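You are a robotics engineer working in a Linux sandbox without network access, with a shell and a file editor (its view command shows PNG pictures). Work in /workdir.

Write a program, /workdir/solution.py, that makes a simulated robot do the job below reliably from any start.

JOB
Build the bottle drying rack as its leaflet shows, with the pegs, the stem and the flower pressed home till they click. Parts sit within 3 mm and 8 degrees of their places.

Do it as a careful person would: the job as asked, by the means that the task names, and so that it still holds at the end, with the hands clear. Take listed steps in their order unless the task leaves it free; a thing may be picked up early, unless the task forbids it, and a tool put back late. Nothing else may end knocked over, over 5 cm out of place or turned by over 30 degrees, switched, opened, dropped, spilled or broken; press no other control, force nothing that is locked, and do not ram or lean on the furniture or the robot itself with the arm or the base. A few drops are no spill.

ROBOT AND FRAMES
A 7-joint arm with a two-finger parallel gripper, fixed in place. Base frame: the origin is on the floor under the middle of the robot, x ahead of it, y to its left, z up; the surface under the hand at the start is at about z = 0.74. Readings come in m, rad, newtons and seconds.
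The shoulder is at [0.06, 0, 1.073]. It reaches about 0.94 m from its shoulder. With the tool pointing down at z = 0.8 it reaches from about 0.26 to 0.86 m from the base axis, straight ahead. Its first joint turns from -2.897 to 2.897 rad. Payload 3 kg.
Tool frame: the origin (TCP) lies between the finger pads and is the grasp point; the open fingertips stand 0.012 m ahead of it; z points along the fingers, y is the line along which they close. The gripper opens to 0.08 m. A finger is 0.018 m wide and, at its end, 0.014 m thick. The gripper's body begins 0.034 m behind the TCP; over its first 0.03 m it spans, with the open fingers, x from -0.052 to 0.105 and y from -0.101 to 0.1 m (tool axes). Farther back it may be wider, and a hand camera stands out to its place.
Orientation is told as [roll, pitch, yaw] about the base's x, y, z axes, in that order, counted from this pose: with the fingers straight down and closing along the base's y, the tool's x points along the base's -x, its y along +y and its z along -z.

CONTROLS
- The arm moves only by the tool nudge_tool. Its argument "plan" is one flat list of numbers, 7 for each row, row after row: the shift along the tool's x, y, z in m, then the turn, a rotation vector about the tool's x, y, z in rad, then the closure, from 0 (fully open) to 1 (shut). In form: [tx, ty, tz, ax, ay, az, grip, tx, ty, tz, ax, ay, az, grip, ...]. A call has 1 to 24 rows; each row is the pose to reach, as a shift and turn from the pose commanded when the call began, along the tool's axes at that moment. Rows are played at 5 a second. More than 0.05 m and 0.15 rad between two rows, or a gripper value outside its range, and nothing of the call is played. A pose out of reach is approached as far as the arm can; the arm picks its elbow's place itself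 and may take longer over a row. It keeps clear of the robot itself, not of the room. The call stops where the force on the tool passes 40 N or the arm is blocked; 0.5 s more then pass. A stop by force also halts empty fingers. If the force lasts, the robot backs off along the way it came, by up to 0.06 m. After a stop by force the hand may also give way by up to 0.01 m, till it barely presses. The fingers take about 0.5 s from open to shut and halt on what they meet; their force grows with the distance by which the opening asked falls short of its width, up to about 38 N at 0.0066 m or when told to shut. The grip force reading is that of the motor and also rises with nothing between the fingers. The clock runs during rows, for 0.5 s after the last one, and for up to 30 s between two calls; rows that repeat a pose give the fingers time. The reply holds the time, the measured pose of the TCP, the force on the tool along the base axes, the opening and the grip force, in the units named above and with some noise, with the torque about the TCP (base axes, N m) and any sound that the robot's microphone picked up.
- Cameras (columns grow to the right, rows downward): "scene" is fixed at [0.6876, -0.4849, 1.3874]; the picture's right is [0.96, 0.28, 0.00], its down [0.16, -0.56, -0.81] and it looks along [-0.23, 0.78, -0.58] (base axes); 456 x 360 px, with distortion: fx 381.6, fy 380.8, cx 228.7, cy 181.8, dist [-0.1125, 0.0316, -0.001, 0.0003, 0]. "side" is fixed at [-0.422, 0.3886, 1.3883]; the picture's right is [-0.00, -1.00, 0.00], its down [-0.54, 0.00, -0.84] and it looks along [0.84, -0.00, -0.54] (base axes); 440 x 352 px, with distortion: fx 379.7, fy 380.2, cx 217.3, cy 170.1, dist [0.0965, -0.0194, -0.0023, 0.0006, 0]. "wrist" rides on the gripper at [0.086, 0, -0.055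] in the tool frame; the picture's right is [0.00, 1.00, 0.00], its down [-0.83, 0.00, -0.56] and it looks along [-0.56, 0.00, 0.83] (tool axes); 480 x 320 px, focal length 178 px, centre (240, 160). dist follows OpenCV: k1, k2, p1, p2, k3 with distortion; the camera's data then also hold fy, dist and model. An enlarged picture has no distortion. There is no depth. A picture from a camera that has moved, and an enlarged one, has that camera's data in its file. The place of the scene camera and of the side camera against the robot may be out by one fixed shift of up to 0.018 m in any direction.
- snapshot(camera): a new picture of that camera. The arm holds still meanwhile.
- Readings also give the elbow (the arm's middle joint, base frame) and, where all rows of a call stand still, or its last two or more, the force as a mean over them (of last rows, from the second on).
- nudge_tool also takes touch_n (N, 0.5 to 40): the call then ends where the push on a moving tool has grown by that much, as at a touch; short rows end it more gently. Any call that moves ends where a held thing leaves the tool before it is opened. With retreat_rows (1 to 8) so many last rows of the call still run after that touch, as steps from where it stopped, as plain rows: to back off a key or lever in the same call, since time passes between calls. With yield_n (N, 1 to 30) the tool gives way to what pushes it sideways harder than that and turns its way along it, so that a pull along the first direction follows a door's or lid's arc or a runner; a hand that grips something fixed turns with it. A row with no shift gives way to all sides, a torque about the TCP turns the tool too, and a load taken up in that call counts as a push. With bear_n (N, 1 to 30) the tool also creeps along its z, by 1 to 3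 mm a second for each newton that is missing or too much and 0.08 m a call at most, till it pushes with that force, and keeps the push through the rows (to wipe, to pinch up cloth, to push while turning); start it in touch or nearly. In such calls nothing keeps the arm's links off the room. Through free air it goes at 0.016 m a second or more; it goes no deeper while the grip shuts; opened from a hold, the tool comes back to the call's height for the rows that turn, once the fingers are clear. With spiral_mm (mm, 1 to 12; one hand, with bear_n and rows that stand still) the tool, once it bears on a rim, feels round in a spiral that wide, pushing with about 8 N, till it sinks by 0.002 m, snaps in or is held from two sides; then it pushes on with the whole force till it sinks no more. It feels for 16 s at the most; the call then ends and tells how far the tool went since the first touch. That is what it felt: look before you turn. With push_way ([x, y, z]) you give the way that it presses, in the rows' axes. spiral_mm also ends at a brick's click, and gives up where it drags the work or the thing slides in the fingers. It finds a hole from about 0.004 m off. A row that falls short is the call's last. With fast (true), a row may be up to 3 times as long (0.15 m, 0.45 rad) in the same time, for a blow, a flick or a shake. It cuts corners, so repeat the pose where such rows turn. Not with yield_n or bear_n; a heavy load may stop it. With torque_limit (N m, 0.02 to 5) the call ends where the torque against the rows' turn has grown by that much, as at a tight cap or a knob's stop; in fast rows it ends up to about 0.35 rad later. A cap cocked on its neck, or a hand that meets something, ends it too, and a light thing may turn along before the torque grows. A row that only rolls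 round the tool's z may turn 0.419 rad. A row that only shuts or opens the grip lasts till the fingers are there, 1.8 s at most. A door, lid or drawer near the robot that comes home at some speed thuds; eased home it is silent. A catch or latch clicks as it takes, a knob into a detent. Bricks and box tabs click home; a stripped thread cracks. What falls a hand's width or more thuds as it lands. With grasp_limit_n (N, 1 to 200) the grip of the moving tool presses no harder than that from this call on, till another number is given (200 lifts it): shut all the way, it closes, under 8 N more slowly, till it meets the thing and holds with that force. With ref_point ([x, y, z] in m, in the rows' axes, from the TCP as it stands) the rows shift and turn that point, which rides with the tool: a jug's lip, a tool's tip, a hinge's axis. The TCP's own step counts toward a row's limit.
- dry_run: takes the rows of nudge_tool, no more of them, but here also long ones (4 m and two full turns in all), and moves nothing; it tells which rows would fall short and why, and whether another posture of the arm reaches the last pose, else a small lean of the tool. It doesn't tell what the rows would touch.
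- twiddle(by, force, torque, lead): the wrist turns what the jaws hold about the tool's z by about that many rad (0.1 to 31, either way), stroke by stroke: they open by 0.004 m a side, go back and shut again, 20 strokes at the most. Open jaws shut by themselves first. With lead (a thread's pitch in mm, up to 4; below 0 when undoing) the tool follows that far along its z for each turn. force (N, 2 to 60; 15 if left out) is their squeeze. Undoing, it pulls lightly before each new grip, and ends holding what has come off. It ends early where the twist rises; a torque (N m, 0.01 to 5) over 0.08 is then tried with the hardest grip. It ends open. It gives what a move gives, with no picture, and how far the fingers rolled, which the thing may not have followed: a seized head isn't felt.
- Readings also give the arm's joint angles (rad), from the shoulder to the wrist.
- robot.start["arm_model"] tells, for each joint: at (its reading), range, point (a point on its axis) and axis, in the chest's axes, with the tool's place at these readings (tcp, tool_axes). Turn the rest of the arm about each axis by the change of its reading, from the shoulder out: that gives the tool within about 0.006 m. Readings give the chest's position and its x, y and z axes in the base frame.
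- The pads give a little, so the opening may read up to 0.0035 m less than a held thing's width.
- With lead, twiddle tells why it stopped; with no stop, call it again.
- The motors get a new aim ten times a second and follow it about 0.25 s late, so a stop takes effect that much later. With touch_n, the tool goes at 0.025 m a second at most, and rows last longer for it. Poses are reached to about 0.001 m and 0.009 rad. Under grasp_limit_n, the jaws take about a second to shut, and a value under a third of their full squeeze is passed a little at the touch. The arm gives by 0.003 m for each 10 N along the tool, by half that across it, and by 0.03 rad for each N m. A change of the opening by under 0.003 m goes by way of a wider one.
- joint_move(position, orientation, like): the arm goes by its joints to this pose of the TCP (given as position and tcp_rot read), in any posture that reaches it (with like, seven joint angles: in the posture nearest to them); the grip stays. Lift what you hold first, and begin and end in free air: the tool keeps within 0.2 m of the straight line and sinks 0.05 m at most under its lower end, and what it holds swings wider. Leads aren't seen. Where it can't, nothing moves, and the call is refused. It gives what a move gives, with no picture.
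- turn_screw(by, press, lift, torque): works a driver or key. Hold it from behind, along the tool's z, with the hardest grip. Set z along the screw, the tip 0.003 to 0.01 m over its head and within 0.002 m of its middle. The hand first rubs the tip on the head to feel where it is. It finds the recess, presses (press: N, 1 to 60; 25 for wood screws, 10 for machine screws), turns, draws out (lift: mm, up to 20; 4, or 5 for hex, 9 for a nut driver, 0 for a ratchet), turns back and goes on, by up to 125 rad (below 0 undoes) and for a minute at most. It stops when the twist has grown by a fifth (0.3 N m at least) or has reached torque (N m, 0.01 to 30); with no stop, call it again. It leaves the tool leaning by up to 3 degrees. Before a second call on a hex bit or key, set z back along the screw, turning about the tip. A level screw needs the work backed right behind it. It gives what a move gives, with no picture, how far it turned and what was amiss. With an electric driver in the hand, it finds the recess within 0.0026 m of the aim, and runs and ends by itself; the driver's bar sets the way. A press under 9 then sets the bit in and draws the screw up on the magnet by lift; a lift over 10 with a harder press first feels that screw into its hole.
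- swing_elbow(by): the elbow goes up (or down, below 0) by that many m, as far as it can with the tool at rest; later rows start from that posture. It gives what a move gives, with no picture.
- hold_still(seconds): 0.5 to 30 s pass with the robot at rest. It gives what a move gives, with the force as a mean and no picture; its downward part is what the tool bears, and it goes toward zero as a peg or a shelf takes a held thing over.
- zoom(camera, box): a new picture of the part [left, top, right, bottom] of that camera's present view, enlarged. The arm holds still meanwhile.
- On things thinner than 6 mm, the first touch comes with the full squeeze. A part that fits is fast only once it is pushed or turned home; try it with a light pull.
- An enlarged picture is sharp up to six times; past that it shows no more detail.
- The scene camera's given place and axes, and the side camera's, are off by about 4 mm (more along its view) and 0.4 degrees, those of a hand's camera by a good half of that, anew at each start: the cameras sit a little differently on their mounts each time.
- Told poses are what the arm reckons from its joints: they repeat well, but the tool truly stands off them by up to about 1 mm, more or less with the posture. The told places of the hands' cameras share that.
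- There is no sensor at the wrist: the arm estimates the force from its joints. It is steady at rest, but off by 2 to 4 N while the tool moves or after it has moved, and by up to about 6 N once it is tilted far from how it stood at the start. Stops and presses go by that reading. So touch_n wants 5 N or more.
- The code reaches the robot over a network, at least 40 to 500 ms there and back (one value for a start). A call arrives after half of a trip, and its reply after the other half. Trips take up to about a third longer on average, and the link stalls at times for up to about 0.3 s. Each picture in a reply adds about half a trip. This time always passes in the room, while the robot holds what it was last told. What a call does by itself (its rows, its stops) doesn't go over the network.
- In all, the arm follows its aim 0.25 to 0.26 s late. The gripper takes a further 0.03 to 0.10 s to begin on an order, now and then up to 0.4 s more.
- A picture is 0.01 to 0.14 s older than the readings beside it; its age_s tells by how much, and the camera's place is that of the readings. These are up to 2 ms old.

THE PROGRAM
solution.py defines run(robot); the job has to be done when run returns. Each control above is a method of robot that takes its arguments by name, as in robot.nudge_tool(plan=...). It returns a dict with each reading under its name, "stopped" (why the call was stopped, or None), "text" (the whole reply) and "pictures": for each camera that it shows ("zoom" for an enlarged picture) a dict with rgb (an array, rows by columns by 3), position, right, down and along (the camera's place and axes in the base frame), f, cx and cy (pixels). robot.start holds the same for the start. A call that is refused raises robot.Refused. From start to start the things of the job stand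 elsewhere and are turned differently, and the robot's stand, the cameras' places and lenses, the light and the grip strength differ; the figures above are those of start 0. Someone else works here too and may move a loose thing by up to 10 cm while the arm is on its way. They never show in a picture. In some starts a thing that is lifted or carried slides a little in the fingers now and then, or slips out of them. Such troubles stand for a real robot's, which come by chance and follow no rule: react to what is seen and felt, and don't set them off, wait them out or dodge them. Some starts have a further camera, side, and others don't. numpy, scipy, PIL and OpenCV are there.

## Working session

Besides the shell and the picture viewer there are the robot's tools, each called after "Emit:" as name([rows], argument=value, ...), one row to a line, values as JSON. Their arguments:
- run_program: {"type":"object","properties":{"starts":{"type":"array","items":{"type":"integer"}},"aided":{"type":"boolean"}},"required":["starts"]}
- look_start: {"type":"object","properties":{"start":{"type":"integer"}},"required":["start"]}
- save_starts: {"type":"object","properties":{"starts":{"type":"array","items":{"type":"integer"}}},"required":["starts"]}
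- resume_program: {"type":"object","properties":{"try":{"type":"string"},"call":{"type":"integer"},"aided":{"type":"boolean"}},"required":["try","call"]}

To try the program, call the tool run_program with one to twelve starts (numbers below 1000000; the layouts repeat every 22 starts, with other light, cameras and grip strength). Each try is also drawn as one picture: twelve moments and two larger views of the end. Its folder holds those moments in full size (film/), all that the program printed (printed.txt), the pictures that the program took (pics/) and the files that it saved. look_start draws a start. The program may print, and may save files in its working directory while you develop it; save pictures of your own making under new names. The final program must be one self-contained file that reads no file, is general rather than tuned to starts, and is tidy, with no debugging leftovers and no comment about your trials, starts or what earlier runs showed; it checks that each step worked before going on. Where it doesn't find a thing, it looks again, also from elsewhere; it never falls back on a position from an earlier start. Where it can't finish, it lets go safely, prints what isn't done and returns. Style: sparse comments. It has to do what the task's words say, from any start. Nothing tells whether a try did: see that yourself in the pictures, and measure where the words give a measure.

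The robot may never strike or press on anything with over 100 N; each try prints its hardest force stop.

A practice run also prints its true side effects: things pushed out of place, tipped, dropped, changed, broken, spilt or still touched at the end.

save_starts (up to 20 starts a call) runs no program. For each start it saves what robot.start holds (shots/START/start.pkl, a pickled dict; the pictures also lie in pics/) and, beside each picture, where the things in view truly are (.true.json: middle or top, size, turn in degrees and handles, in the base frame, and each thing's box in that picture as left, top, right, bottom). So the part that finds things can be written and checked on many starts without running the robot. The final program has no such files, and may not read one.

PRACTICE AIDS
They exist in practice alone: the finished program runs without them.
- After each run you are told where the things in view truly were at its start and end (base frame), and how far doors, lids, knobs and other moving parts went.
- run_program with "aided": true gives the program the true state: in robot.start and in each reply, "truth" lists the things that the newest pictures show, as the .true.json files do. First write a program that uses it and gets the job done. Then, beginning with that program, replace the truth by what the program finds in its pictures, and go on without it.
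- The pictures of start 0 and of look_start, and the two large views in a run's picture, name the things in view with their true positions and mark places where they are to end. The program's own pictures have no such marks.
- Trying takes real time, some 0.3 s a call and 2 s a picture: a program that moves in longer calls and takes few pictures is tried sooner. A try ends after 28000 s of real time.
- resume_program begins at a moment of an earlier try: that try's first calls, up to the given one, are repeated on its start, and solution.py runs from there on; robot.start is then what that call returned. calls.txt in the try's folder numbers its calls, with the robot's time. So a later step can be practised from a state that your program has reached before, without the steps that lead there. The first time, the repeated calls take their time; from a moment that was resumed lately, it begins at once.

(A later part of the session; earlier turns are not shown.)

```bash
cd /workdir && ls && wc -l src/*.py && cat build.sh && cat src/a_geometry.py
```

```text
__pycache__
build.sh
calib.pkl
core.py
dv.py
explib.py
geo.py
mont.py
old
pics
replay.py
runs
shots
show.sh
solution.py
src
start0
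t_base.py
t_base2.py
t_cache.py
t_cal.py
t_carve.py
t_col.py
t_hoop.py
t_leaf.py
t_o.py
t_plan.py
t_plan2.py
t_scan.py
tr.py
truth_all.py
v
x_base.npy
  359 src/a_geometry.py
  280 src/b_vision.py
  123 src/c_arm.py
  201 src/d_scene.py
  154 src/e_plan.py
  252 src/f_task.py
  143 src/z_dev.py
 1512 total
#!/bin/bash
cd /workdir; cat src/[a-f]_*.py > core.py
if [ "$1" = final ]; then cp core.py solution.py; elif [ "$1" = dev ]; then cat core.py src/z_dev.py > solution.py; echo -e "$2" >> solution.py; fi
python3 -m py_compile solution.py core.py
"""Builds the bottle drying rack, guided by the hand camera and by touch."""
import copy
import functools
import itertools

import cv2
import numpy as np
from scipy import ndimage
from scipy.spatial import cKDTree
from scipy.spatial.transform import Rotation

norm, inv = np.linalg.norm, np.linalg.inv
X, Y, UP = np.eye(3)
TABLE = 0.74
TURN = 2 * np.pi
rng = np.random.default_rng(0)


# ---------------------------------------------------------------- poses

def unit(v):
    return v / np.maximum(norm(v, axis=-1, keepdims=True), 1e-12)


def ramp(x, low, high):
    return np.clip((x - low) / (high - low), 0, 1)


def wrap(angle):
    return (angle + np.pi) % TURN - np.pi


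def rot(v):
    return Rotation.from_rotvec(v).as_matrix()


def rotvec(R):
    return Rotation.from_matrix(R).as_rotvec()


def pose(R=np.eye(3), p=(0, 0, 0)):
    T = np.eye(4)
    T[:3, :3], T[:3, 3] = R, p
    return T


def shift(v):
    return pose(p=v)


def spin(angle, axis=UP):
    return pose(rot(axis * angle))


def raised(T, height):
    return shift(UP * height) @ T


def backed(tool, distance):
    return tool @ shift(-UP * distance)


def twist(x):
    return pose(rot(x[3:6]), x[:3])


def apply(T, points):
    return points @ T[:3, :3].T + T[:3, 3]


def heading(v):
    return np.arctan2(v[1], v[0])


def lean(T):
    return np.arccos(np.clip(T[2, 2], -1, 1))


def circle(angles):
    return np.stack([np.cos(angles), np.sin(angles), np.zeros_like(angles)], -1)


def grid(low, high, step):
    axes = [np.arange(a, b + 1e-9, step) for a, b in zip(low, high)]
    return np.stack(np.meshgrid(*axes, indexing='ij'), -1).reshape(-1, len(axes))


def thin(points, count):
    return points[rng.permutation(len(points))[:count]]


def near(points, centre, radius):
    return points[norm(points[:, :2] - centre[:2], axis=1) < radius]


def joined(clouds):
    return np.concatenate([np.zeros((0, 3)), *clouds])


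def pointing_down(point, yaw=0., pitch=0.):
    """Tool pose; the camera looks along the yaw, and a positive pitch raises it."""
    return pose(rot(UP * yaw) @ rot(Y * (np.pi + pitch)), point)


# ---------------------------------------------------------------- shapes
# An outline is a list of (points, tangents, outward normals) as seen from an eye.

def flanks(a, b, radius, eye):
    axis = unit(b - a)
    toward = eye - a - axis * ((eye - a) @ axis)
    sine = min(radius / max(norm(toward), 1e-9), 0.999)
    count = int(np.clip(norm(b - a) / 0.003, 2, 20))
    line = a + np.outer((np.arange(count) + 0.5) / count, b - a)
    sides = [unit(toward) * sine + side * np.cross(axis, unit(toward)) * np.sqrt(1 - sine ** 2)
             for side in (1, -1)]
    return [(line + radius * n, np.tile(axis, (count, 1)), np.tile(n, (count, 1))) for n in sides]


class Rod:
    def __init__(self, a, b, radius):
        self.a, self.b, self.radius = np.array(a, float), np.array(b, float), radius

    def distance(self, points, hollow=False):
        along = self.b - self.a
        t = np.clip((points - self.a) @ along / (along @ along), 0, 1)
        return norm(points - self.a - t[..., None] * along, axis=-1) - self.radius

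    def outline(self, eye):
        return flanks(self.a, self.b, self.radius, eye)


class Tube:
    def __init__(self, low, high, radius, bore=0., chamfer=0., at=(0, 0)):
        self.a, self.b = np.r_[at, low], np.r_[at, high]
        self.radius, self.bore, self.chamfer = radius, bore, chamfer

    def distance(self, points, hollow=False):
        r = norm(points[..., :2] - self.a[:2], axis=-1)
        across = r - self.radius
        if hollow and self.bore:
            across = np.maximum(across, self.bore + self.chamfer - r)
        return np.maximum(across, np.maximum(self.a[2] - points[..., 2], points[..., 2] - self.b[2]))

    def outline(self, eye):
        out = circle(np.linspace(0, TURN, 20 if self.radius < 0.02 else 48, endpoint=False))
        along = np.cross(UP, out)
        curves = flanks(self.a, self.b, self.radius, eye)
        for end, inward in ((self.a, UP), (self.b, -UP)):
            curves.append((end + self.radius * out, along, out))
            if self.bore and (end - eye) @ inward > 0:
                curves.append((end + inward * self.chamfer + self.bore * out, along, -out))
        return curves


class Egg:
    def __init__(self, centre, radii, yaw=0.):
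        self.centre, self.axes = np.array(centre, float), rot(UP * yaw) * radii
        self.inverse = inv(self.axes)

    def distance(self, points, hollow=False):
        q = (points - self.centre) @ self.inverse.T
        return (norm(q, axis=-1) - 1) / np.maximum(norm(unit(q) @ self.inverse, axis=-1), 100)

    def outline(self, eye):
        w = self.inverse @ (eye - self.centre)
        u = unit(np.cross(w, [0.3, 0.9, 0.1]))
        basis = np.array([u, np.cross(unit(w), u), unit(w)])
        out = circle(np.linspace(0, TURN, 20, endpoint=False))
        sine = min(1 / norm(w), 0.999)
        q = (out * np.sqrt(1 - sine ** 2) + UP * sine) @ basis
        along = np.cross(UP, out) @ basis
        return [(self.centre + q @ self.axes.T, unit(along @ self.axes.T), unit(q @ self.inverse))]


PINK, GREEN, YELLOW, PALE, BRIGHT = range(5)


class Shape:
    """Coloured solids in the thing's own frame: origin at its foot, z up.

    `fold` is its symmetry about z, 0 for a round thing.
    """

    def __init__(self, name, solids, fold, size):
        self.name, self.solids, self.fold = name, solids, fold
        self.colour = solids[0][0]
        size = np.array(size)
        step = max(0.002, (np.prod(size + 0.03) / 1e5) ** (1 / 3))
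        points = grid(-size * [0.5, 0.5, 0] - 0.016, size * [0.5, 0.5, 1] + 0.016, step)
        points += rng.uniform(-0.5, 0.5, points.shape) * step
        each = np.array([solid.distance(points) for _, solid in solids])
        depth = each.min(0)
        tagged = np.c_[points, np.array([colour for colour, _ in solids])[each.argmin(0)]]
        self.inside = thin(tagged[(depth < -0.0015) & (depth > -0.005)], 100)
        self.around = thin(tagged[(depth > 0.008) & (depth < 0.015) & (points[:, 2] > 0)], 100)
        skin = points[abs(depth) < step / 2]
        self.skin = skin[np.unique(np.round(skin / 0.005), axis=0, return_index=True)[1]]
        self.middle = UP * size[2] / 2
        self.height = size[2]

    def distance(self, points, hollow=False):
        return np.min([solid.distance(points, hollow) for _, solid in self.solids], axis=0)

    def outline(self, eye):
        """Points of the edges that the eye sees, with tangents, normals and colours."""
        curves = [(*curve, np.full(len(curve[0]), colour))
                  for colour, solid in self.solids for curve in solid.outline(eye)]
        points, along, out, colours = map(np.concatenate, zip(*curves))
        rays = points[:, None] + unit(eye - points)[:, None] * np.r_[0, np.geomspace(6e-4, 0.09, 28)][:, None]
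        seen = self.distance(rays, hollow=True).min(1) > -0.0002
        return points[seen], along[seen], out[seen], colours[seen]

    def turns(self, step):
        span = TURN / max(self.fold, 1)
        return np.linspace(0, span, max(1, round(span / step)) if self.fold else 1, endpoint=False)

    def symmetries(self):
        count = self.fold or 24
        return [spin(i * TURN / count) for i in range(count)]

    def attitudes(self, tilts, step, supports):
        """Ways in which it may have fallen, resting at these heights over the table."""
        turned = [spin(way) @ spin(tilt, Y) @ spin(roll) for tilt in tilts
                  for way in np.arange(0, TURN, step) for roll in self.turns(3 * step)]
        return [raised(T, TABLE + support - apply(T, self.skin)[:, 2].min()) for T in turned for support in supports]


def painted(colour, *solids):
    return [(colour, solid) for solid in solids]


def hoop_shape():
    bend = [(0, 0.013 + 0.02 * np.cos(a), 0.052 + 0.02 * np.sin(a)) for a in np.linspace(0, TURN / 4, 5)]
    half = np.array([(0, 0.033, 0.004), *bend])
    line = np.r_[half, half[::-1] * [1, -1, 1]]
    solids = [Rod(a, b, 0.004) for a, b in zip(line, line[1:])] + [Egg(line[i], 0.004) for i in (0, -1)]
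    return Shape('hoop', painted(PINK, *solids), 2, (0.008, 0.074, 0.076))


def peg_shape(name, colour, height):
    ball = UP * (height - 0.007)
    solids = Tube(0, 0.012, 0.0055), Tube(0.012, 0.0155, 0.0095), Rod(UP * 0.019, ball, 0.0062), Egg(ball, 0.007)
    return Shape(name, painted(colour, *solids), 0, (0.019, 0.019, height))


def ring_shape(name, colour, reach):
    solids = [Tube(0, 0.026, 0.0125, 0.0065)]
    for out in circle((np.arange(4) + 0.5) * TURN / 4):
        elbow, tip = out * (reach - 0.008) + UP * 0.014, out * reach + UP * 0.032
        solids += [Rod(out * 0.012 + UP * 0.0076, elbow, 0.0029), Rod(elbow, tip, 0.0029), Egg(tip, 0.0035)]
    return Shape(name, painted(colour, *solids), 4, (1.6 * reach, 1.6 * reach, 0.035))


def flower_shape():
    petals = [Egg(circle(a) * 0.0131 + UP * 0.017, (0.0089, 0.0074, 0.003), a) for a in np.arange(5) * TURN / 5]
    solids = painted(PINK, Tube(0, 0.016, 0.0123), *petals) + painted(YELLOW, Egg(UP * 0.02, (0.008, 0.008, 0.0037)))
    return Shape('flower', solids, 5, (0.044, 0.044, 0.024))


HOOP_SEATS = [(-0.0165 - 0.03 * i, -0.0485) for i in range(5)]
SHORT_SEATS = [(0.063, y) for y in (-0.065, 0, 0.065)]
TALL_SEATS = [(0.128, y) for y in (-0.065, 0, 0.065)]
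STEM_SEAT, POT_SEAT = (-0.107, 0.051), (-0.017, 0.0545)
PLATE, SOCKET_TOP = 0.0198, 0.033


def base_shape():
    def sockets(colour, seats, radius, bore):
        return painted(colour, *[Tube(PLATE, SOCKET_TOP, radius, bore, 0.0015, seat) for seat in seats])

    legs = [(x, y + side) for x, y in HOOP_SEATS for side in (-0.033, 0.033)]
    solids = (sockets(PINK, legs, 0.0082, 0.0044) + sockets(YELLOW, SHORT_SEATS, 0.0098, 0.006)
              + sockets(GREEN, TALL_SEATS, 0.0098, 0.006) + sockets(PALE, [STEM_SEAT], 0.0098, 0.006)
              + painted(PALE, Tube(PLATE, 0.029, 0.0315, 0.0278, 0.0015, POT_SEAT)))
    shape = Shape('base', solids, 1, (0.32, 0.2, SOCKET_TOP))
    shape.skin = np.r_[shape.skin, grid((-0.16, -0.1, PLATE), (0.16, 0.1, PLATE), 0.01)]
    return shape


def pot_shape():
    shape = Shape('pot', painted(PALE, Tube(0, 0.08, 0.027, 0.024)), 0, (0.054, 0.054, 0.08))
    out = circle(np.arange(40) * TURN / 40)
    rim, within, without = (np.c_[out * radius + UP * 0.08, np.full(40, BRIGHT)] for radius in (0.0255, 0.017, 0.035))
    shape.inside = np.r_[shape.inside[:40], rim, rim]
    shape.around = np.r_[shape.around[:40], within, without]
    return shape


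BASE = base_shape()
HOOP = hoop_shape()
POT = pot_shape()
SHORT = peg_shape('short peg', YELLOW, 0.084)
TALL = peg_shape('tall peg', GREEN, 0.129)
STEM = Shape('stem', painted(PALE, Tube(0, 0.012, 0.0055), Tube(0.012, 0.084, 0.009), Tube(0.084, 0.188, 0.0058)),
             0, (0.018, 0.018, 0.189))
WIDE = ring_shape('wide ring', GREEN, 0.044)
SLEEVE = Shape('sleeve', painted(PALE, Tube(0, 0.04, 0.0104, 0.0062, 0.001)), 0, (0.021, 0.021, 0.04))
NARROW = ring_shape('narrow ring', YELLOW, 0.033)
FLOWER = flower_shape()


def leaflet_shape():
    def sheet(low, high, step):
        across, up = grid(low, high, step).T
        return np.c_[up * np.sin(0.52), across, 0.006 + up * np.cos(0.52)]

    edge = sheet((-0.21, 0), (0.21, 0.297), 0.003)[[0, 99, -1, -100, 0]]
    shape = Shape('leaflet', painted(PALE, *[Rod(a, b, 0.0005) for a, b in zip(edge, edge[1:])]), 1, (0.3, 0.42, 0.27))
    rim = np.r_[grid((-0.03, -0.21, 0.006), (-0.015, 0.21, 0.006), 0.015),
                sheet((-0.235, 0), (-0.235, 0.1), 0.005), sheet((0.235, 0), (0.235, 0.1), 0.005)]
    face = thin(sheet((-0.2, 0.01), (0.2, 0.16), 0.025), 100)
    shape.inside, shape.around = (np.c_[points, np.full(len(points), PALE)] for points in (face, rim))
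    shape.skin = sheet((-0.21, 0), (0.21, 0.3), 0.012)
    return shape


LEAFLET = leaflet_shape()


class Thing:
    def __init__(self, shape, T):
        self.shape, self.pose = shape, T

    @property
    def skin(self):
        return apply(self.pose, self.shape.skin)

    @property
    def middle(self):
        return apply(self.pose, self.shape.middle)


def box(x, y, z):
    return np.array([x, y, z], float).T


MOUNT = pose(np.array([[0, -0.827, -0.562], [1, 0, 0], [0, -0.562, 0.827]]), (0.086, 0, -0.055))
FINGER = ((0, 0.015), (-0.012, 0.012)), ((0.002, 0.021), (-0.022, -0.01)), ((0.004, 0.028), (-0.036, -0.02))


def hand_boxes(opening):
    """Fingers first, then the body, the camera and the flange, in the tool frame."""
    fingers = [box((-0.0095, 0.0095), sorted(side * (opening / 2 + np.array(y))), z)
               for side in (1, -1) for y, z in FINGER]
    return fingers + [box((-0.023, 0.023), (-0.102, 0.102), (-0.06, -0.034)),
                      box((-0.032, 0.032), (-0.104, 0.104), (-0.11, -0.055)),
                      box((-0.052, -0.02), (-0.017, 0.017), (-0.11, -0.045)),
                      box((0.066, 0.113), (-0.019, 0.019), (-0.09, -0.043)),
                      box((-0.05, 0.09), (-0.045, 0.045), (-0.16, -0.085))]


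def box_distance(boxes, points):
    boxes = np.array(boxes)
    q = np.maximum(boxes[:, 0] - points[..., None, :], points[..., None, :] - boxes[:, 1])
    return (norm(np.maximum(q, 0), axis=-1) + np.minimum(q.max(-1), 0)).min(-1)


def corners(block):
    return block[grid((0, 0, 0), (1, 1, 1), 1).astype(int), np.arange(3)]
```

```bash
cd /workdir && cat src/b_vision.py src/c_arm.py
```

```text
# ---------------------------------------------------------------- vision

def disc(radius):
    return cv2.getStructuringElement(cv2.MORPH_ELLIPSE, (2 * radius + 1,) * 2)


class Camera:
    """What is learnt about the hand camera: its true place on the mount, and its colour cast."""

    def __init__(self, picture):
        self.f, self.size = picture['f'], np.array(picture['rgb'].shape[1::-1])
        self.mount = np.eye(4)
        self.grey = np.array([1.07, 1, 0.92])

    def box_around(self, points):
        """The part of the picture that holds the points, given in the tool frame."""
        q = apply(inv(MOUNT), points)
        pixels = np.clip(q[:, :2] / np.maximum(q[:, 2:], 0.01) * self.f + self.size / 2, 0, self.size)
        half = self.size / 2 * np.clip(((np.ptp(pixels, axis=0) + 16) / self.size).max(), 1 / 6, 0.98)
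        centre = np.clip((pixels.min(0) + pixels.max(0)) / 2, half, self.size - half)
        return [float(x) for x in (*(centre - half), *(centre + half))]


class View:
    def __init__(self, camera, picture, tool, opening):
        self.camera, self.tool = camera, tool
        axes = np.array([picture['right'], picture['down'], picture['along']]).T
        self.told = pose(rot(rotvec(axes)), picture['position'])
        self.f, self.centre = picture['f'], np.array([picture['cx'], picture['cy']]) - 0.5
        self.rgb = np.asarray(picture['rgb'], np.float32)[..., :3]
        lab = cv2.GaussianBlur(cv2.cvtColor(self.rgb / 255, cv2.COLOR_RGB2Lab), (0, 0), 1.)
        self.slopes = np.gradient(lab, axis=1), np.gradient(lab, axis=0)
        self.paint()
        self.clear = np.ones(self.rgb.shape[:2], np.float32)
        for block in hand_boxes(opening)[:7]:
            pixels = self.project(apply(tool, corners(block + [[-0.002], [0.002]])))[0]
            cv2.fillConvexPoly(self.clear, cv2.convexHull(np.round(pixels).astype(np.int32)), 0)

    def paint(self):
        """How well each pixel matches the parts' colours, a thin bright rim, and the wood or a mat."""
        log = np.log(cv2.GaussianBlur(self.rgb, (0, 0), 0.7) / self.camera.grey.astype(np.float32) + 8)
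        a, b = log[..., 0] - log[..., 1], log[..., 1] - log[..., 2]
        pink = ramp(a - b, 0.12, 0.35) * ramp(a, 0.05, 0.2)
        green = ramp(b - a, 0.2, 0.5) * ramp(-a, 0.03, 0.2)
        yellow = ramp(b - 2.2 * a, 0.05, 0.35) * ramp(b, 0.3, 0.6) * ramp(a, -0.2, -0.08)
        pale = ramp(a + b, -0.24, -0.12) * ramp(a + b, 0.42, 0.24) * ramp(abs(a - b), 0.25, 0.12)
        ridge = cv2.morphologyEx(log[..., 1], cv2.MORPH_TOPHAT, disc(3))
        self.colours = np.dstack([pink, green, yellow, pale, cv2.dilate(pale * ramp(ridge, 0.06, 0.2), disc(1))])
        wood = (a + b > 0.3) & (a > 0.03) & (b > a - 0.06) & (yellow < 0.5)
        self.bare = wood | ((a + b < -0.17) & (abs(a - b) < 0.16))

    @property
    def frame(self):
        return self.told @ self.camera.mount

    def project(self, points, mount=None):
        """Pixels of the points, and how many pixels a metre spans there."""
        q = apply(inv(self.frame if mount is None else self.told @ mount), points)
        scale = self.f / np.maximum(q[..., 2], 0.005)
        return q[..., :2] * scale[..., None] + self.centre, scale

    def without(self, points):
        """The view with the surfaces that the points stand for left out."""
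        view = copy.copy(self)
        view.clear = self.clear.copy()
        for pixel, scale in zip(*self.project(points)):
            if scale < self.f / 0.03:
                cv2.circle(view.clear, np.round(pixel).astype(int).tolist(), int(0.004 * scale + 1), 0, -1)
        return view

    def sample(self, image, pixels, how=cv2.INTER_LINEAR):
        flat = np.clip(pixels, -50, 3000).reshape(-1, 2).astype(np.float32)
        rows = np.resize(flat, (len(flat) // 256 + 1, 256, 2))
        values = cv2.remap(image, rows, None, how).reshape(-1, *image.shape[2:])
        return values[:len(flat)].reshape(*pixels.shape[:-1], *image.shape[2:])

    def warp(self, image, plane, size):
        """The image as it falls on a plane, whose pose is scaled to cells."""
        K = np.array([[self.f, 0, self.centre[0]], [0, self.f, self.centre[1]], [0, 0, 1]])
        H = K @ (inv(self.frame) @ plane)[:3, [0, 1, 3]]
        ahead = H[2, 0] * np.arange(size[0]) + H[2, 1] * np.arange(size[1])[:, None] + H[2, 2] > 0.02
        flat = cv2.warpPerspective(image, H, size, flags=cv2.INTER_LINEAR | cv2.WARP_INVERSE_MAP)
        flat[~ahead] = 0
        return flat


class Volume:
    """For the space over a rectangle of the table: how far the views agree on each colour."""
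    STEP, RISE, MARGIN = 0.003, 0.004, 0.26

    def __init__(self, views, centre, size):
        self.views, self.centre, self.size, self.levels = views, centre, size, {}
        self.cells = tuple(int(side / self.STEP) for side in size)
        self.frame = centre @ shift([-size[0] / 2, -size[1] / 2, -centre[2, 3]])
        self.allowed = True

    def plane(self, height):
        return self.frame @ pose(np.diag([self.STEP, self.STEP, 1]), UP * height)

    def places(self, mask):
        j, i = np.nonzero(mask)
        return apply(self.plane(0), np.c_[i, j, 0 * i])

    def table(self):
        """The cells where the table was seen bare, with the gaps that small things leave filled in."""
        bare = sum(view.warp(cv2.erode(view.bare * view.clear, disc(1)), self.plane(TABLE), self.cells)
                   for view in self.views)
        bare = cv2.morphologyEx(np.uint8(bare > 0.8), cv2.MORPH_OPEN, disc(1))
        patches = ndimage.label(cv2.morphologyEx(bare, cv2.MORPH_CLOSE, disc(3)))[0]
        largest = patches == 1 + np.bincount(patches.ravel(), minlength=2)[1:].argmax()
        return cv2.morphologyEx(np.uint8(largest), cv2.MORPH_CLOSE, disc(14))

    def level(self, k):
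        if k not in self.levels:
            plane = self.plane(k * self.RISE)
            total = sum(view.warp(view.colours * view.clear[..., None], plane, self.cells) for view in self.views)
            seen = sum(view.warp(view.clear, plane, self.cells) for view in self.views)
            level = (total / np.maximum(seen, 1.4)[..., None]) ** 2
            pad = round(self.MARGIN / self.STEP)
            self.levels[k] = np.pad(np.uint8(level * 255).transpose(2, 0, 1), ((0, 0), (pad, pad), (pad, pad)))
        return self.levels[k]

    def cover(self, points, T):
        """For each place on the table, the share of the tagged points that meet their colour."""
        total = np.zeros(self.cells[::-1], np.uint16)
        q = apply(T, points[:, :3])
        cells = np.round((q + [self.MARGIN, self.MARGIN, 0]) / [self.STEP, self.STEP, self.RISE]).astype(int)
        for (i, j, k), colour in zip(cells, points[:, 3].astype(int)):
            total += self.level(k)[colour, j:j + self.cells[1], i:i + self.cells[0]]
        return total / (255. * len(points))

    def scan(self, shape, attitudes, count):
        """The best places for the shape in any of the attitudes, as (score, pose)."""
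        best, which = np.zeros(self.cells[::-1]), np.zeros(self.cells[::-1], int)
        for index, T in enumerate(attitudes):
            score = (self.cover(shape.inside, T) - self.cover(shape.around, T)) * self.allowed
            which[score > best] = index
            best = np.maximum(best, score)
        peaks = np.argwhere((best == ndimage.maximum_filter(best, 9)) & (best > 0.05))
        peaks = sorted(map(tuple, peaks), key=lambda peak: -best[peak])[:count]
        return [(best[j, i], self.frame @ shift([i * self.STEP, j * self.STEP, 0]) @ attitudes[which[j, i]])
                for j, i in peaks]


def hidden(points, eye, blockers):
    """Which of the points lie behind the blockers' points, seen from the eye."""
    if not len(blockers):
        return np.zeros(len(points), bool)
    gap, nearest = cKDTree(unit(blockers - eye)).query(unit(points - eye), 6)
    ranges = np.r_[norm(blockers - eye, axis=1), np.inf][nearest]
    return ((gap * ranges < 0.004) & (ranges < norm(points - eye, axis=1)[:, None] - 0.003)).any(1)


def presence(thing, view, blockers):
    """How much of the thing's colour the view shows at its place; 1 if it cannot tell."""
    points, colours = apply(thing.pose, thing.shape.inside[:, :3]), thing.shape.inside[:, 3].astype(int)
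    pixels = view.project(points)[0]
    seen = (view.sample(view.clear, pixels) > 0.99) & ~hidden(points, view.frame[:3, 3], blockers)
    match = view.sample(view.colours, pixels)[np.arange(len(points)), colours]
    return match[seen].mean() if seen.mean() > 0.5 else 1.


class Trace:
    """A shape's outline in one view, with the picture's edges that lie within reach across it."""

    def __init__(self, shape, T, view, mount, reach, blockers):
        self.view = view
        eye = (view.told @ mount)[:3, 3]
        points, along, out, colours = shape.outline(apply(inv(T), eye))
        pixels, scale = view.project(apply(T, points), mount)
        keep = (view.sample(view.clear, pixels) > 0.99) & ~hidden(apply(T, points), eye, blockers)
        self.points, self.pixels, self.scale = points[keep], pixels[keep], scale[keep]
        tangent, outward = (view.project(apply(T, self.points + 1e-4 * d[keep]), mount)[0] - self.pixels
                            for d in (along, out))
        normal = unit(tangent)[:, ::-1] * [1, -1]
        self.normal = normal * np.where((normal * outward).sum(1, keepdims=True) < 0, -1, 1)
        self.gaps, self.weights = self.edges(reach, colours[keep])

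    def edges(self, reach, colours):
        view, normal = self.view, self.normal[:, None]
        steps = np.linspace(-1, 1, 49) * np.maximum(reach, 2.5 / self.scale)[:, None]
        pixels = self.pixels[:, None] + normal * (steps * self.scale[:, None])[..., None]
        gx, gy = (view.sample(slope, pixels, cv2.INTER_CUBIC) for slope in view.slopes)
        nx, ny = normal[..., :1], normal[..., 1:]
        strength = norm(gx * nx + gy * ny, axis=-1) - 0.7 * norm(gy * nx - gx * ny, axis=-1)
        own = view.sample(view.colours, pixels - 2.5 * normal)[np.arange(len(colours)), :, colours]
        peak = (strength >= ndimage.maximum_filter1d(strength, 5, axis=1)) & (strength > 0.25)
        peak[:, [0, -1]] = False
        weight = peak * strength / (abs(strength) + 1.2) * (0.15 + 0.85 * own) * view.sample(view.clear, pixels)
        best = np.argsort(-weight, axis=1)[:, :3]
        return np.take_along_axis(steps, best, 1), np.take_along_axis(weight, best, 1)

    def moved(self, T, mount):
        pixels = self.view.project(apply(T, self.points), mount)[0]
        return ((pixels - self.pixels) * self.normal).sum(1) / self.scale


def align(shape, views, place, size, reaches, blockers=()):
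    """Lays the shape's outline on the pictures' edges.

    place(x) gives the shape's pose and the camera's mount; x has a standard normal prior.
    Returns x and the share of the outline that found its edge.
    """
    x = np.zeros(size)
    for reach in reaches:
        T, mount = place(x)
        traces = [Trace(shape, T, view, mount, reach, blockers) for view in views]
        gaps, weights, scale = (np.concatenate([getattr(t, name) for t in traces])
                                for name in ('gaps', 'weights', 'scale'))
        if len(gaps) < 15:
            return x, 0.
        J = np.array([np.concatenate([t.moved(*place(x + 1e-3 * e)) for t in traces]) for e in np.eye(size)]).T / 1e-3
        noise = np.hypot(0.00015, 0.5 / scale)[:, None]
        step = search(x, J, gaps, weights, reach) if reach > 0.002 else np.zeros(size)
        for width in np.geomspace(reach / 3, reach / 6, 5):
            misfit = gaps - (J @ step)[:, None]
            spread = np.hypot(width, noise)
            match = weights * np.exp(-0.5 * (misfit / spread) ** 2)
            trust = 0.3 * match * match / (match.sum(1, keepdims=True) + 0.05) / spread ** 2
            step = np.linalg.solve(J.T * trust.sum(1) @ J + np.eye(size), J.T @ (trust * gaps).sum(1) - x)
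        x = x + step
    return x, (weights * np.exp(-0.5 * (misfit / (2.5 * noise)) ** 2)).max(1).mean()


def search(x, J, gaps, weights, reach):
    """The step that brings most of the outline onto edges, by a random search that narrows."""
    some = rng.permutation(len(J))[:400]
    J, gaps, weights = (a[some].astype(np.float32) for a in (J, gaps, weights))
    spread = inv(J.T @ J / (len(J) * (0.5 * reach) ** 2) + np.eye(len(x)))
    steps = np.zeros((1, len(x)))
    for width in reach * np.array([0.25, 0.2, 0.15, 0.12, 0.1]):
        noise = rng.multivariate_normal(np.zeros(len(x)), spread, 300)
        steps = np.r_[steps, steps[rng.integers(len(steps), size=300)] + noise]
        misfit = gaps - (steps.astype(np.float32) @ J.T)[..., None]
        score = 100 * (weights * np.exp(-0.5 * (misfit / np.float32(width)) ** 2)).max(2).mean(1)
        steps = steps[np.argsort(0.5 * ((x + steps) ** 2).sum(1) - score)[:20]]
        spread = spread * 0.4
    return steps[0]


def fit(shape, T, views, spread, reach, blockers=(), pivot=None):
    """Refines a pose; spread is its doubt as shift and turn along the pivot's axes."""
    pivot = shift(T[:3, 3]) if pivot is None else pivot
    rest = inv(pivot) @ T

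    def place(x):
        return pivot @ twist(x * spread) @ rest, views[0].camera.mount

    x, quality = align(shape, views, place, 6, [reach, reach / 2, 0.001, 0.0007], blockers)
    return place(x)[0], quality


def locate(shape, T, views, spread, blockers=(), pivot=None):
    """Like fit, but it searches further and further off while the match is poor."""
    best = fit(shape, T, views, np.array(spread), 0.003, blockers, pivot)
    for wider, reach in ((3, 0.007), (6, 0.014), (6, 0.024)):
        if best[1] < 0.64:
            rough = fit(shape, T, views, np.array(spread) * wider, reach, blockers, pivot)[0]
            found = fit(shape, rough, views, np.array(spread), 0.003, blockers, pivot)
            best = found if found[1] > best[1] + 0.04 else best
    return best


def calibrate(camera, base, views):
    """Finds the base and the camera's true place on its mount together."""
    start, base = camera.mount, shift([*base[:2, 3], TABLE]) @ spin(heading(base[:3, 0]))

    def place(x):
        return (base @ twist(x[:6] * [0.005, 0.005, 0, 0.002, 0.002, 0.03]),
                start @ twist(x[6:] * [0.003, 0.003, 0.003, 0.004, 0.004, 0.004]))

    base, camera.mount = place(align(BASE, views, place, 12, [0.008, 0.005, 0.0025, 0.0012, 0.0008])[0])
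    plate = apply(base, grid((0.015, -0.07, PLATE), (0.035, 0.0, PLATE), 0.01))
    greys = np.concatenate([view.sample(view.rgb, view.project(plate)[0]) for view in views])
    greys = greys[(greys.min(1) > 30) & (greys.max(1) < 250)]
    if len(greys) > 10:
        camera.grey = np.median(greys / greys[:, 1:2], axis=0)
    return base


# ---------------------------------------------------------------- arm

SHOULDER = np.array([0.06, 0, 1.073])
DOWN = pointing_down(0)[:3, :3]
WIDEST = 0.08


class Setback(Exception):
    """A step did not go as it should."""


def posture(tool):
    """The tool's tilt, and its yaw counted from the middle of the wrist's range."""
    tilt = unit(np.cross(tool[:3, 2], UP)) * np.arccos(np.clip(-tool[2, 2], -1, 1))
    return tilt, wrap(heading(rot(-tilt) @ -tool[:3, 0]) - heading(tool[:3, 3] - SHOULDER) - TURN / 8)


def links(tool):
    """The wrist and the forearm, from the tool toward the shoulder."""
    axis = tool[:3, 2]
    back = tool[:3, 3] - 0.207 * axis
    left = unit(np.cross(back - SHOULDER, axis))
    wrist = back - 0.088 * np.cross(axis, left)
    elbow = wrist + 0.25 * unit(unit(SHOULDER - wrist) + 0.4 * UP)
    return [Rod(back + 0.06 * axis, back - 0.04 * axis, 0.048), Rod(back, wrist, 0.053),
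            Rod(wrist, wrist + 0.08 * left, 0.055), Rod(wrist + 0.07 * left, elbow + 0.03 * left, 0.055)]


def stretch(tool):
    """How far the arm has to reach from its shoulder to its wrist."""
    return norm(links(tool)[2].a - SHOULDER)


def line(start, goal, step=0.04, swing=0.125):
    """Poses from the start to the goal that keep the wrist within its range."""
    (tilt, yaw), (last_tilt, last_yaw) = posture(start), posture(goal)
    a, b = start[:3, 3], goal[:3, 3]
    turn = abs(last_yaw - yaw) + norm(last_tilt - tilt) + norm((b - a)[:2]) / 0.3
    count = int(np.ceil(max(norm(b - a) / step, turn / swing, 1)))
    path = []
    for t in np.arange(1, count + 1) / count:
        point = a + (b - a) * t
        upright = pointing_down(point, yaw + (last_yaw - yaw) * t + heading(point - SHOULDER) + TURN / 8)
        path.append(pose(rot(tilt + (last_tilt - tilt) * t) @ upright[:3, :3], point))
    return path


class Arm:
    """The robot's controls in terms of poses. `aim` is the pose last commanded."""

    def __init__(self, robot):
        self.robot, self.reading = robot, robot.start
        self.camera = Camera(robot.start['pictures']['wrist'])
        self.aim, self.trust = self.tool, 1
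        self.opening = WIDEST
        self.clicked = False

    @property
    def tool(self):
        return pose(Rotation.from_euler('xyz', self.reading['tcp_rot']).as_matrix() @ DOWN, self.reading['position'])

    @property
    def width(self):
        return self.reading['grip_width']

    @property
    def push(self):
        return self.reading['ft_force'][2]

    def plan(self, path):
        steps = [inv(self.aim) @ T for T in path]
        return [float(x) for T in steps for x in (*T[:3, 3], *rotvec(T[:3, :3]), 1 - self.opening / WIDEST)]

    def play(self, path, **options):
        """Runs through the poses; returns why it stopped, if it did."""
        for i in range(0, len(path), 24):
            rows = path[i:i + 24]
            self.reading = self.robot.nudge_tool(plan=self.plan(rows), **options)
            self.clicked |= 'snap' in str(self.reading.get('heard'))
            if self.reading['stopped']:
                self.aim, self.trust = self.tool, 1
                return self.reading['stopped']
            self.aim = rows[-1]

    def move(self, *goals, step=0.04):
        """Goes through the goals in straight lines, with a pause at each corner."""
        path = line(self.aim, goals[0], step)
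        for goal in goals[1:]:
            if norm(goal - path[-1]) > 1e-4:
                path += [path[-1]] + line(path[-1], goal, step)
        stopped = self.play(path)
        if stopped:
            raise Setback(stopped)
        miss = inv(self.aim) @ self.tool
        self.trust = min(self.trust + 1, 8)
        self.aim = self.aim @ twist(np.r_[miss[:3, 3], rotvec(miss[:3, :3])] / self.trust)

    def lift(self, height, step=0.02):
        self.move(raised(self.aim, height), step=step)

    def feel(self, way, force, step=0.002):
        """Goes slowly by this vector till something is touched; returns the length left."""
        start, trust, count = self.aim, self.trust, int(np.ceil(norm(way) / step))
        if not self.play([shift(way * (i + 1) / count) @ start for i in range(count)], touch_n=force):
            return 0.
        gone = (self.tool - start)[:3, 3] @ unit(way)
        self.aim, self.trust = shift(unit(way) * gone) @ start, min(trust, 3)
        return max(norm(way) - gone, 1e-4)

    def grip(self, opening):
        self.opening = min(opening, WIDEST)
        self.play([self.aim])

    def look(self, points=None):
        """A picture from the hand, enlarged around the points if there are any."""
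        if points is None:
            picture = self.robot.snapshot(camera='wrist')['pictures']['wrist']
        else:
            frame = self.camera.box_around(apply(inv(self.tool), points))
            picture = self.robot.zoom(camera='wrist', box=frame)['pictures']['zoom']
        return View(self.camera, picture, self.tool, self.width)
```

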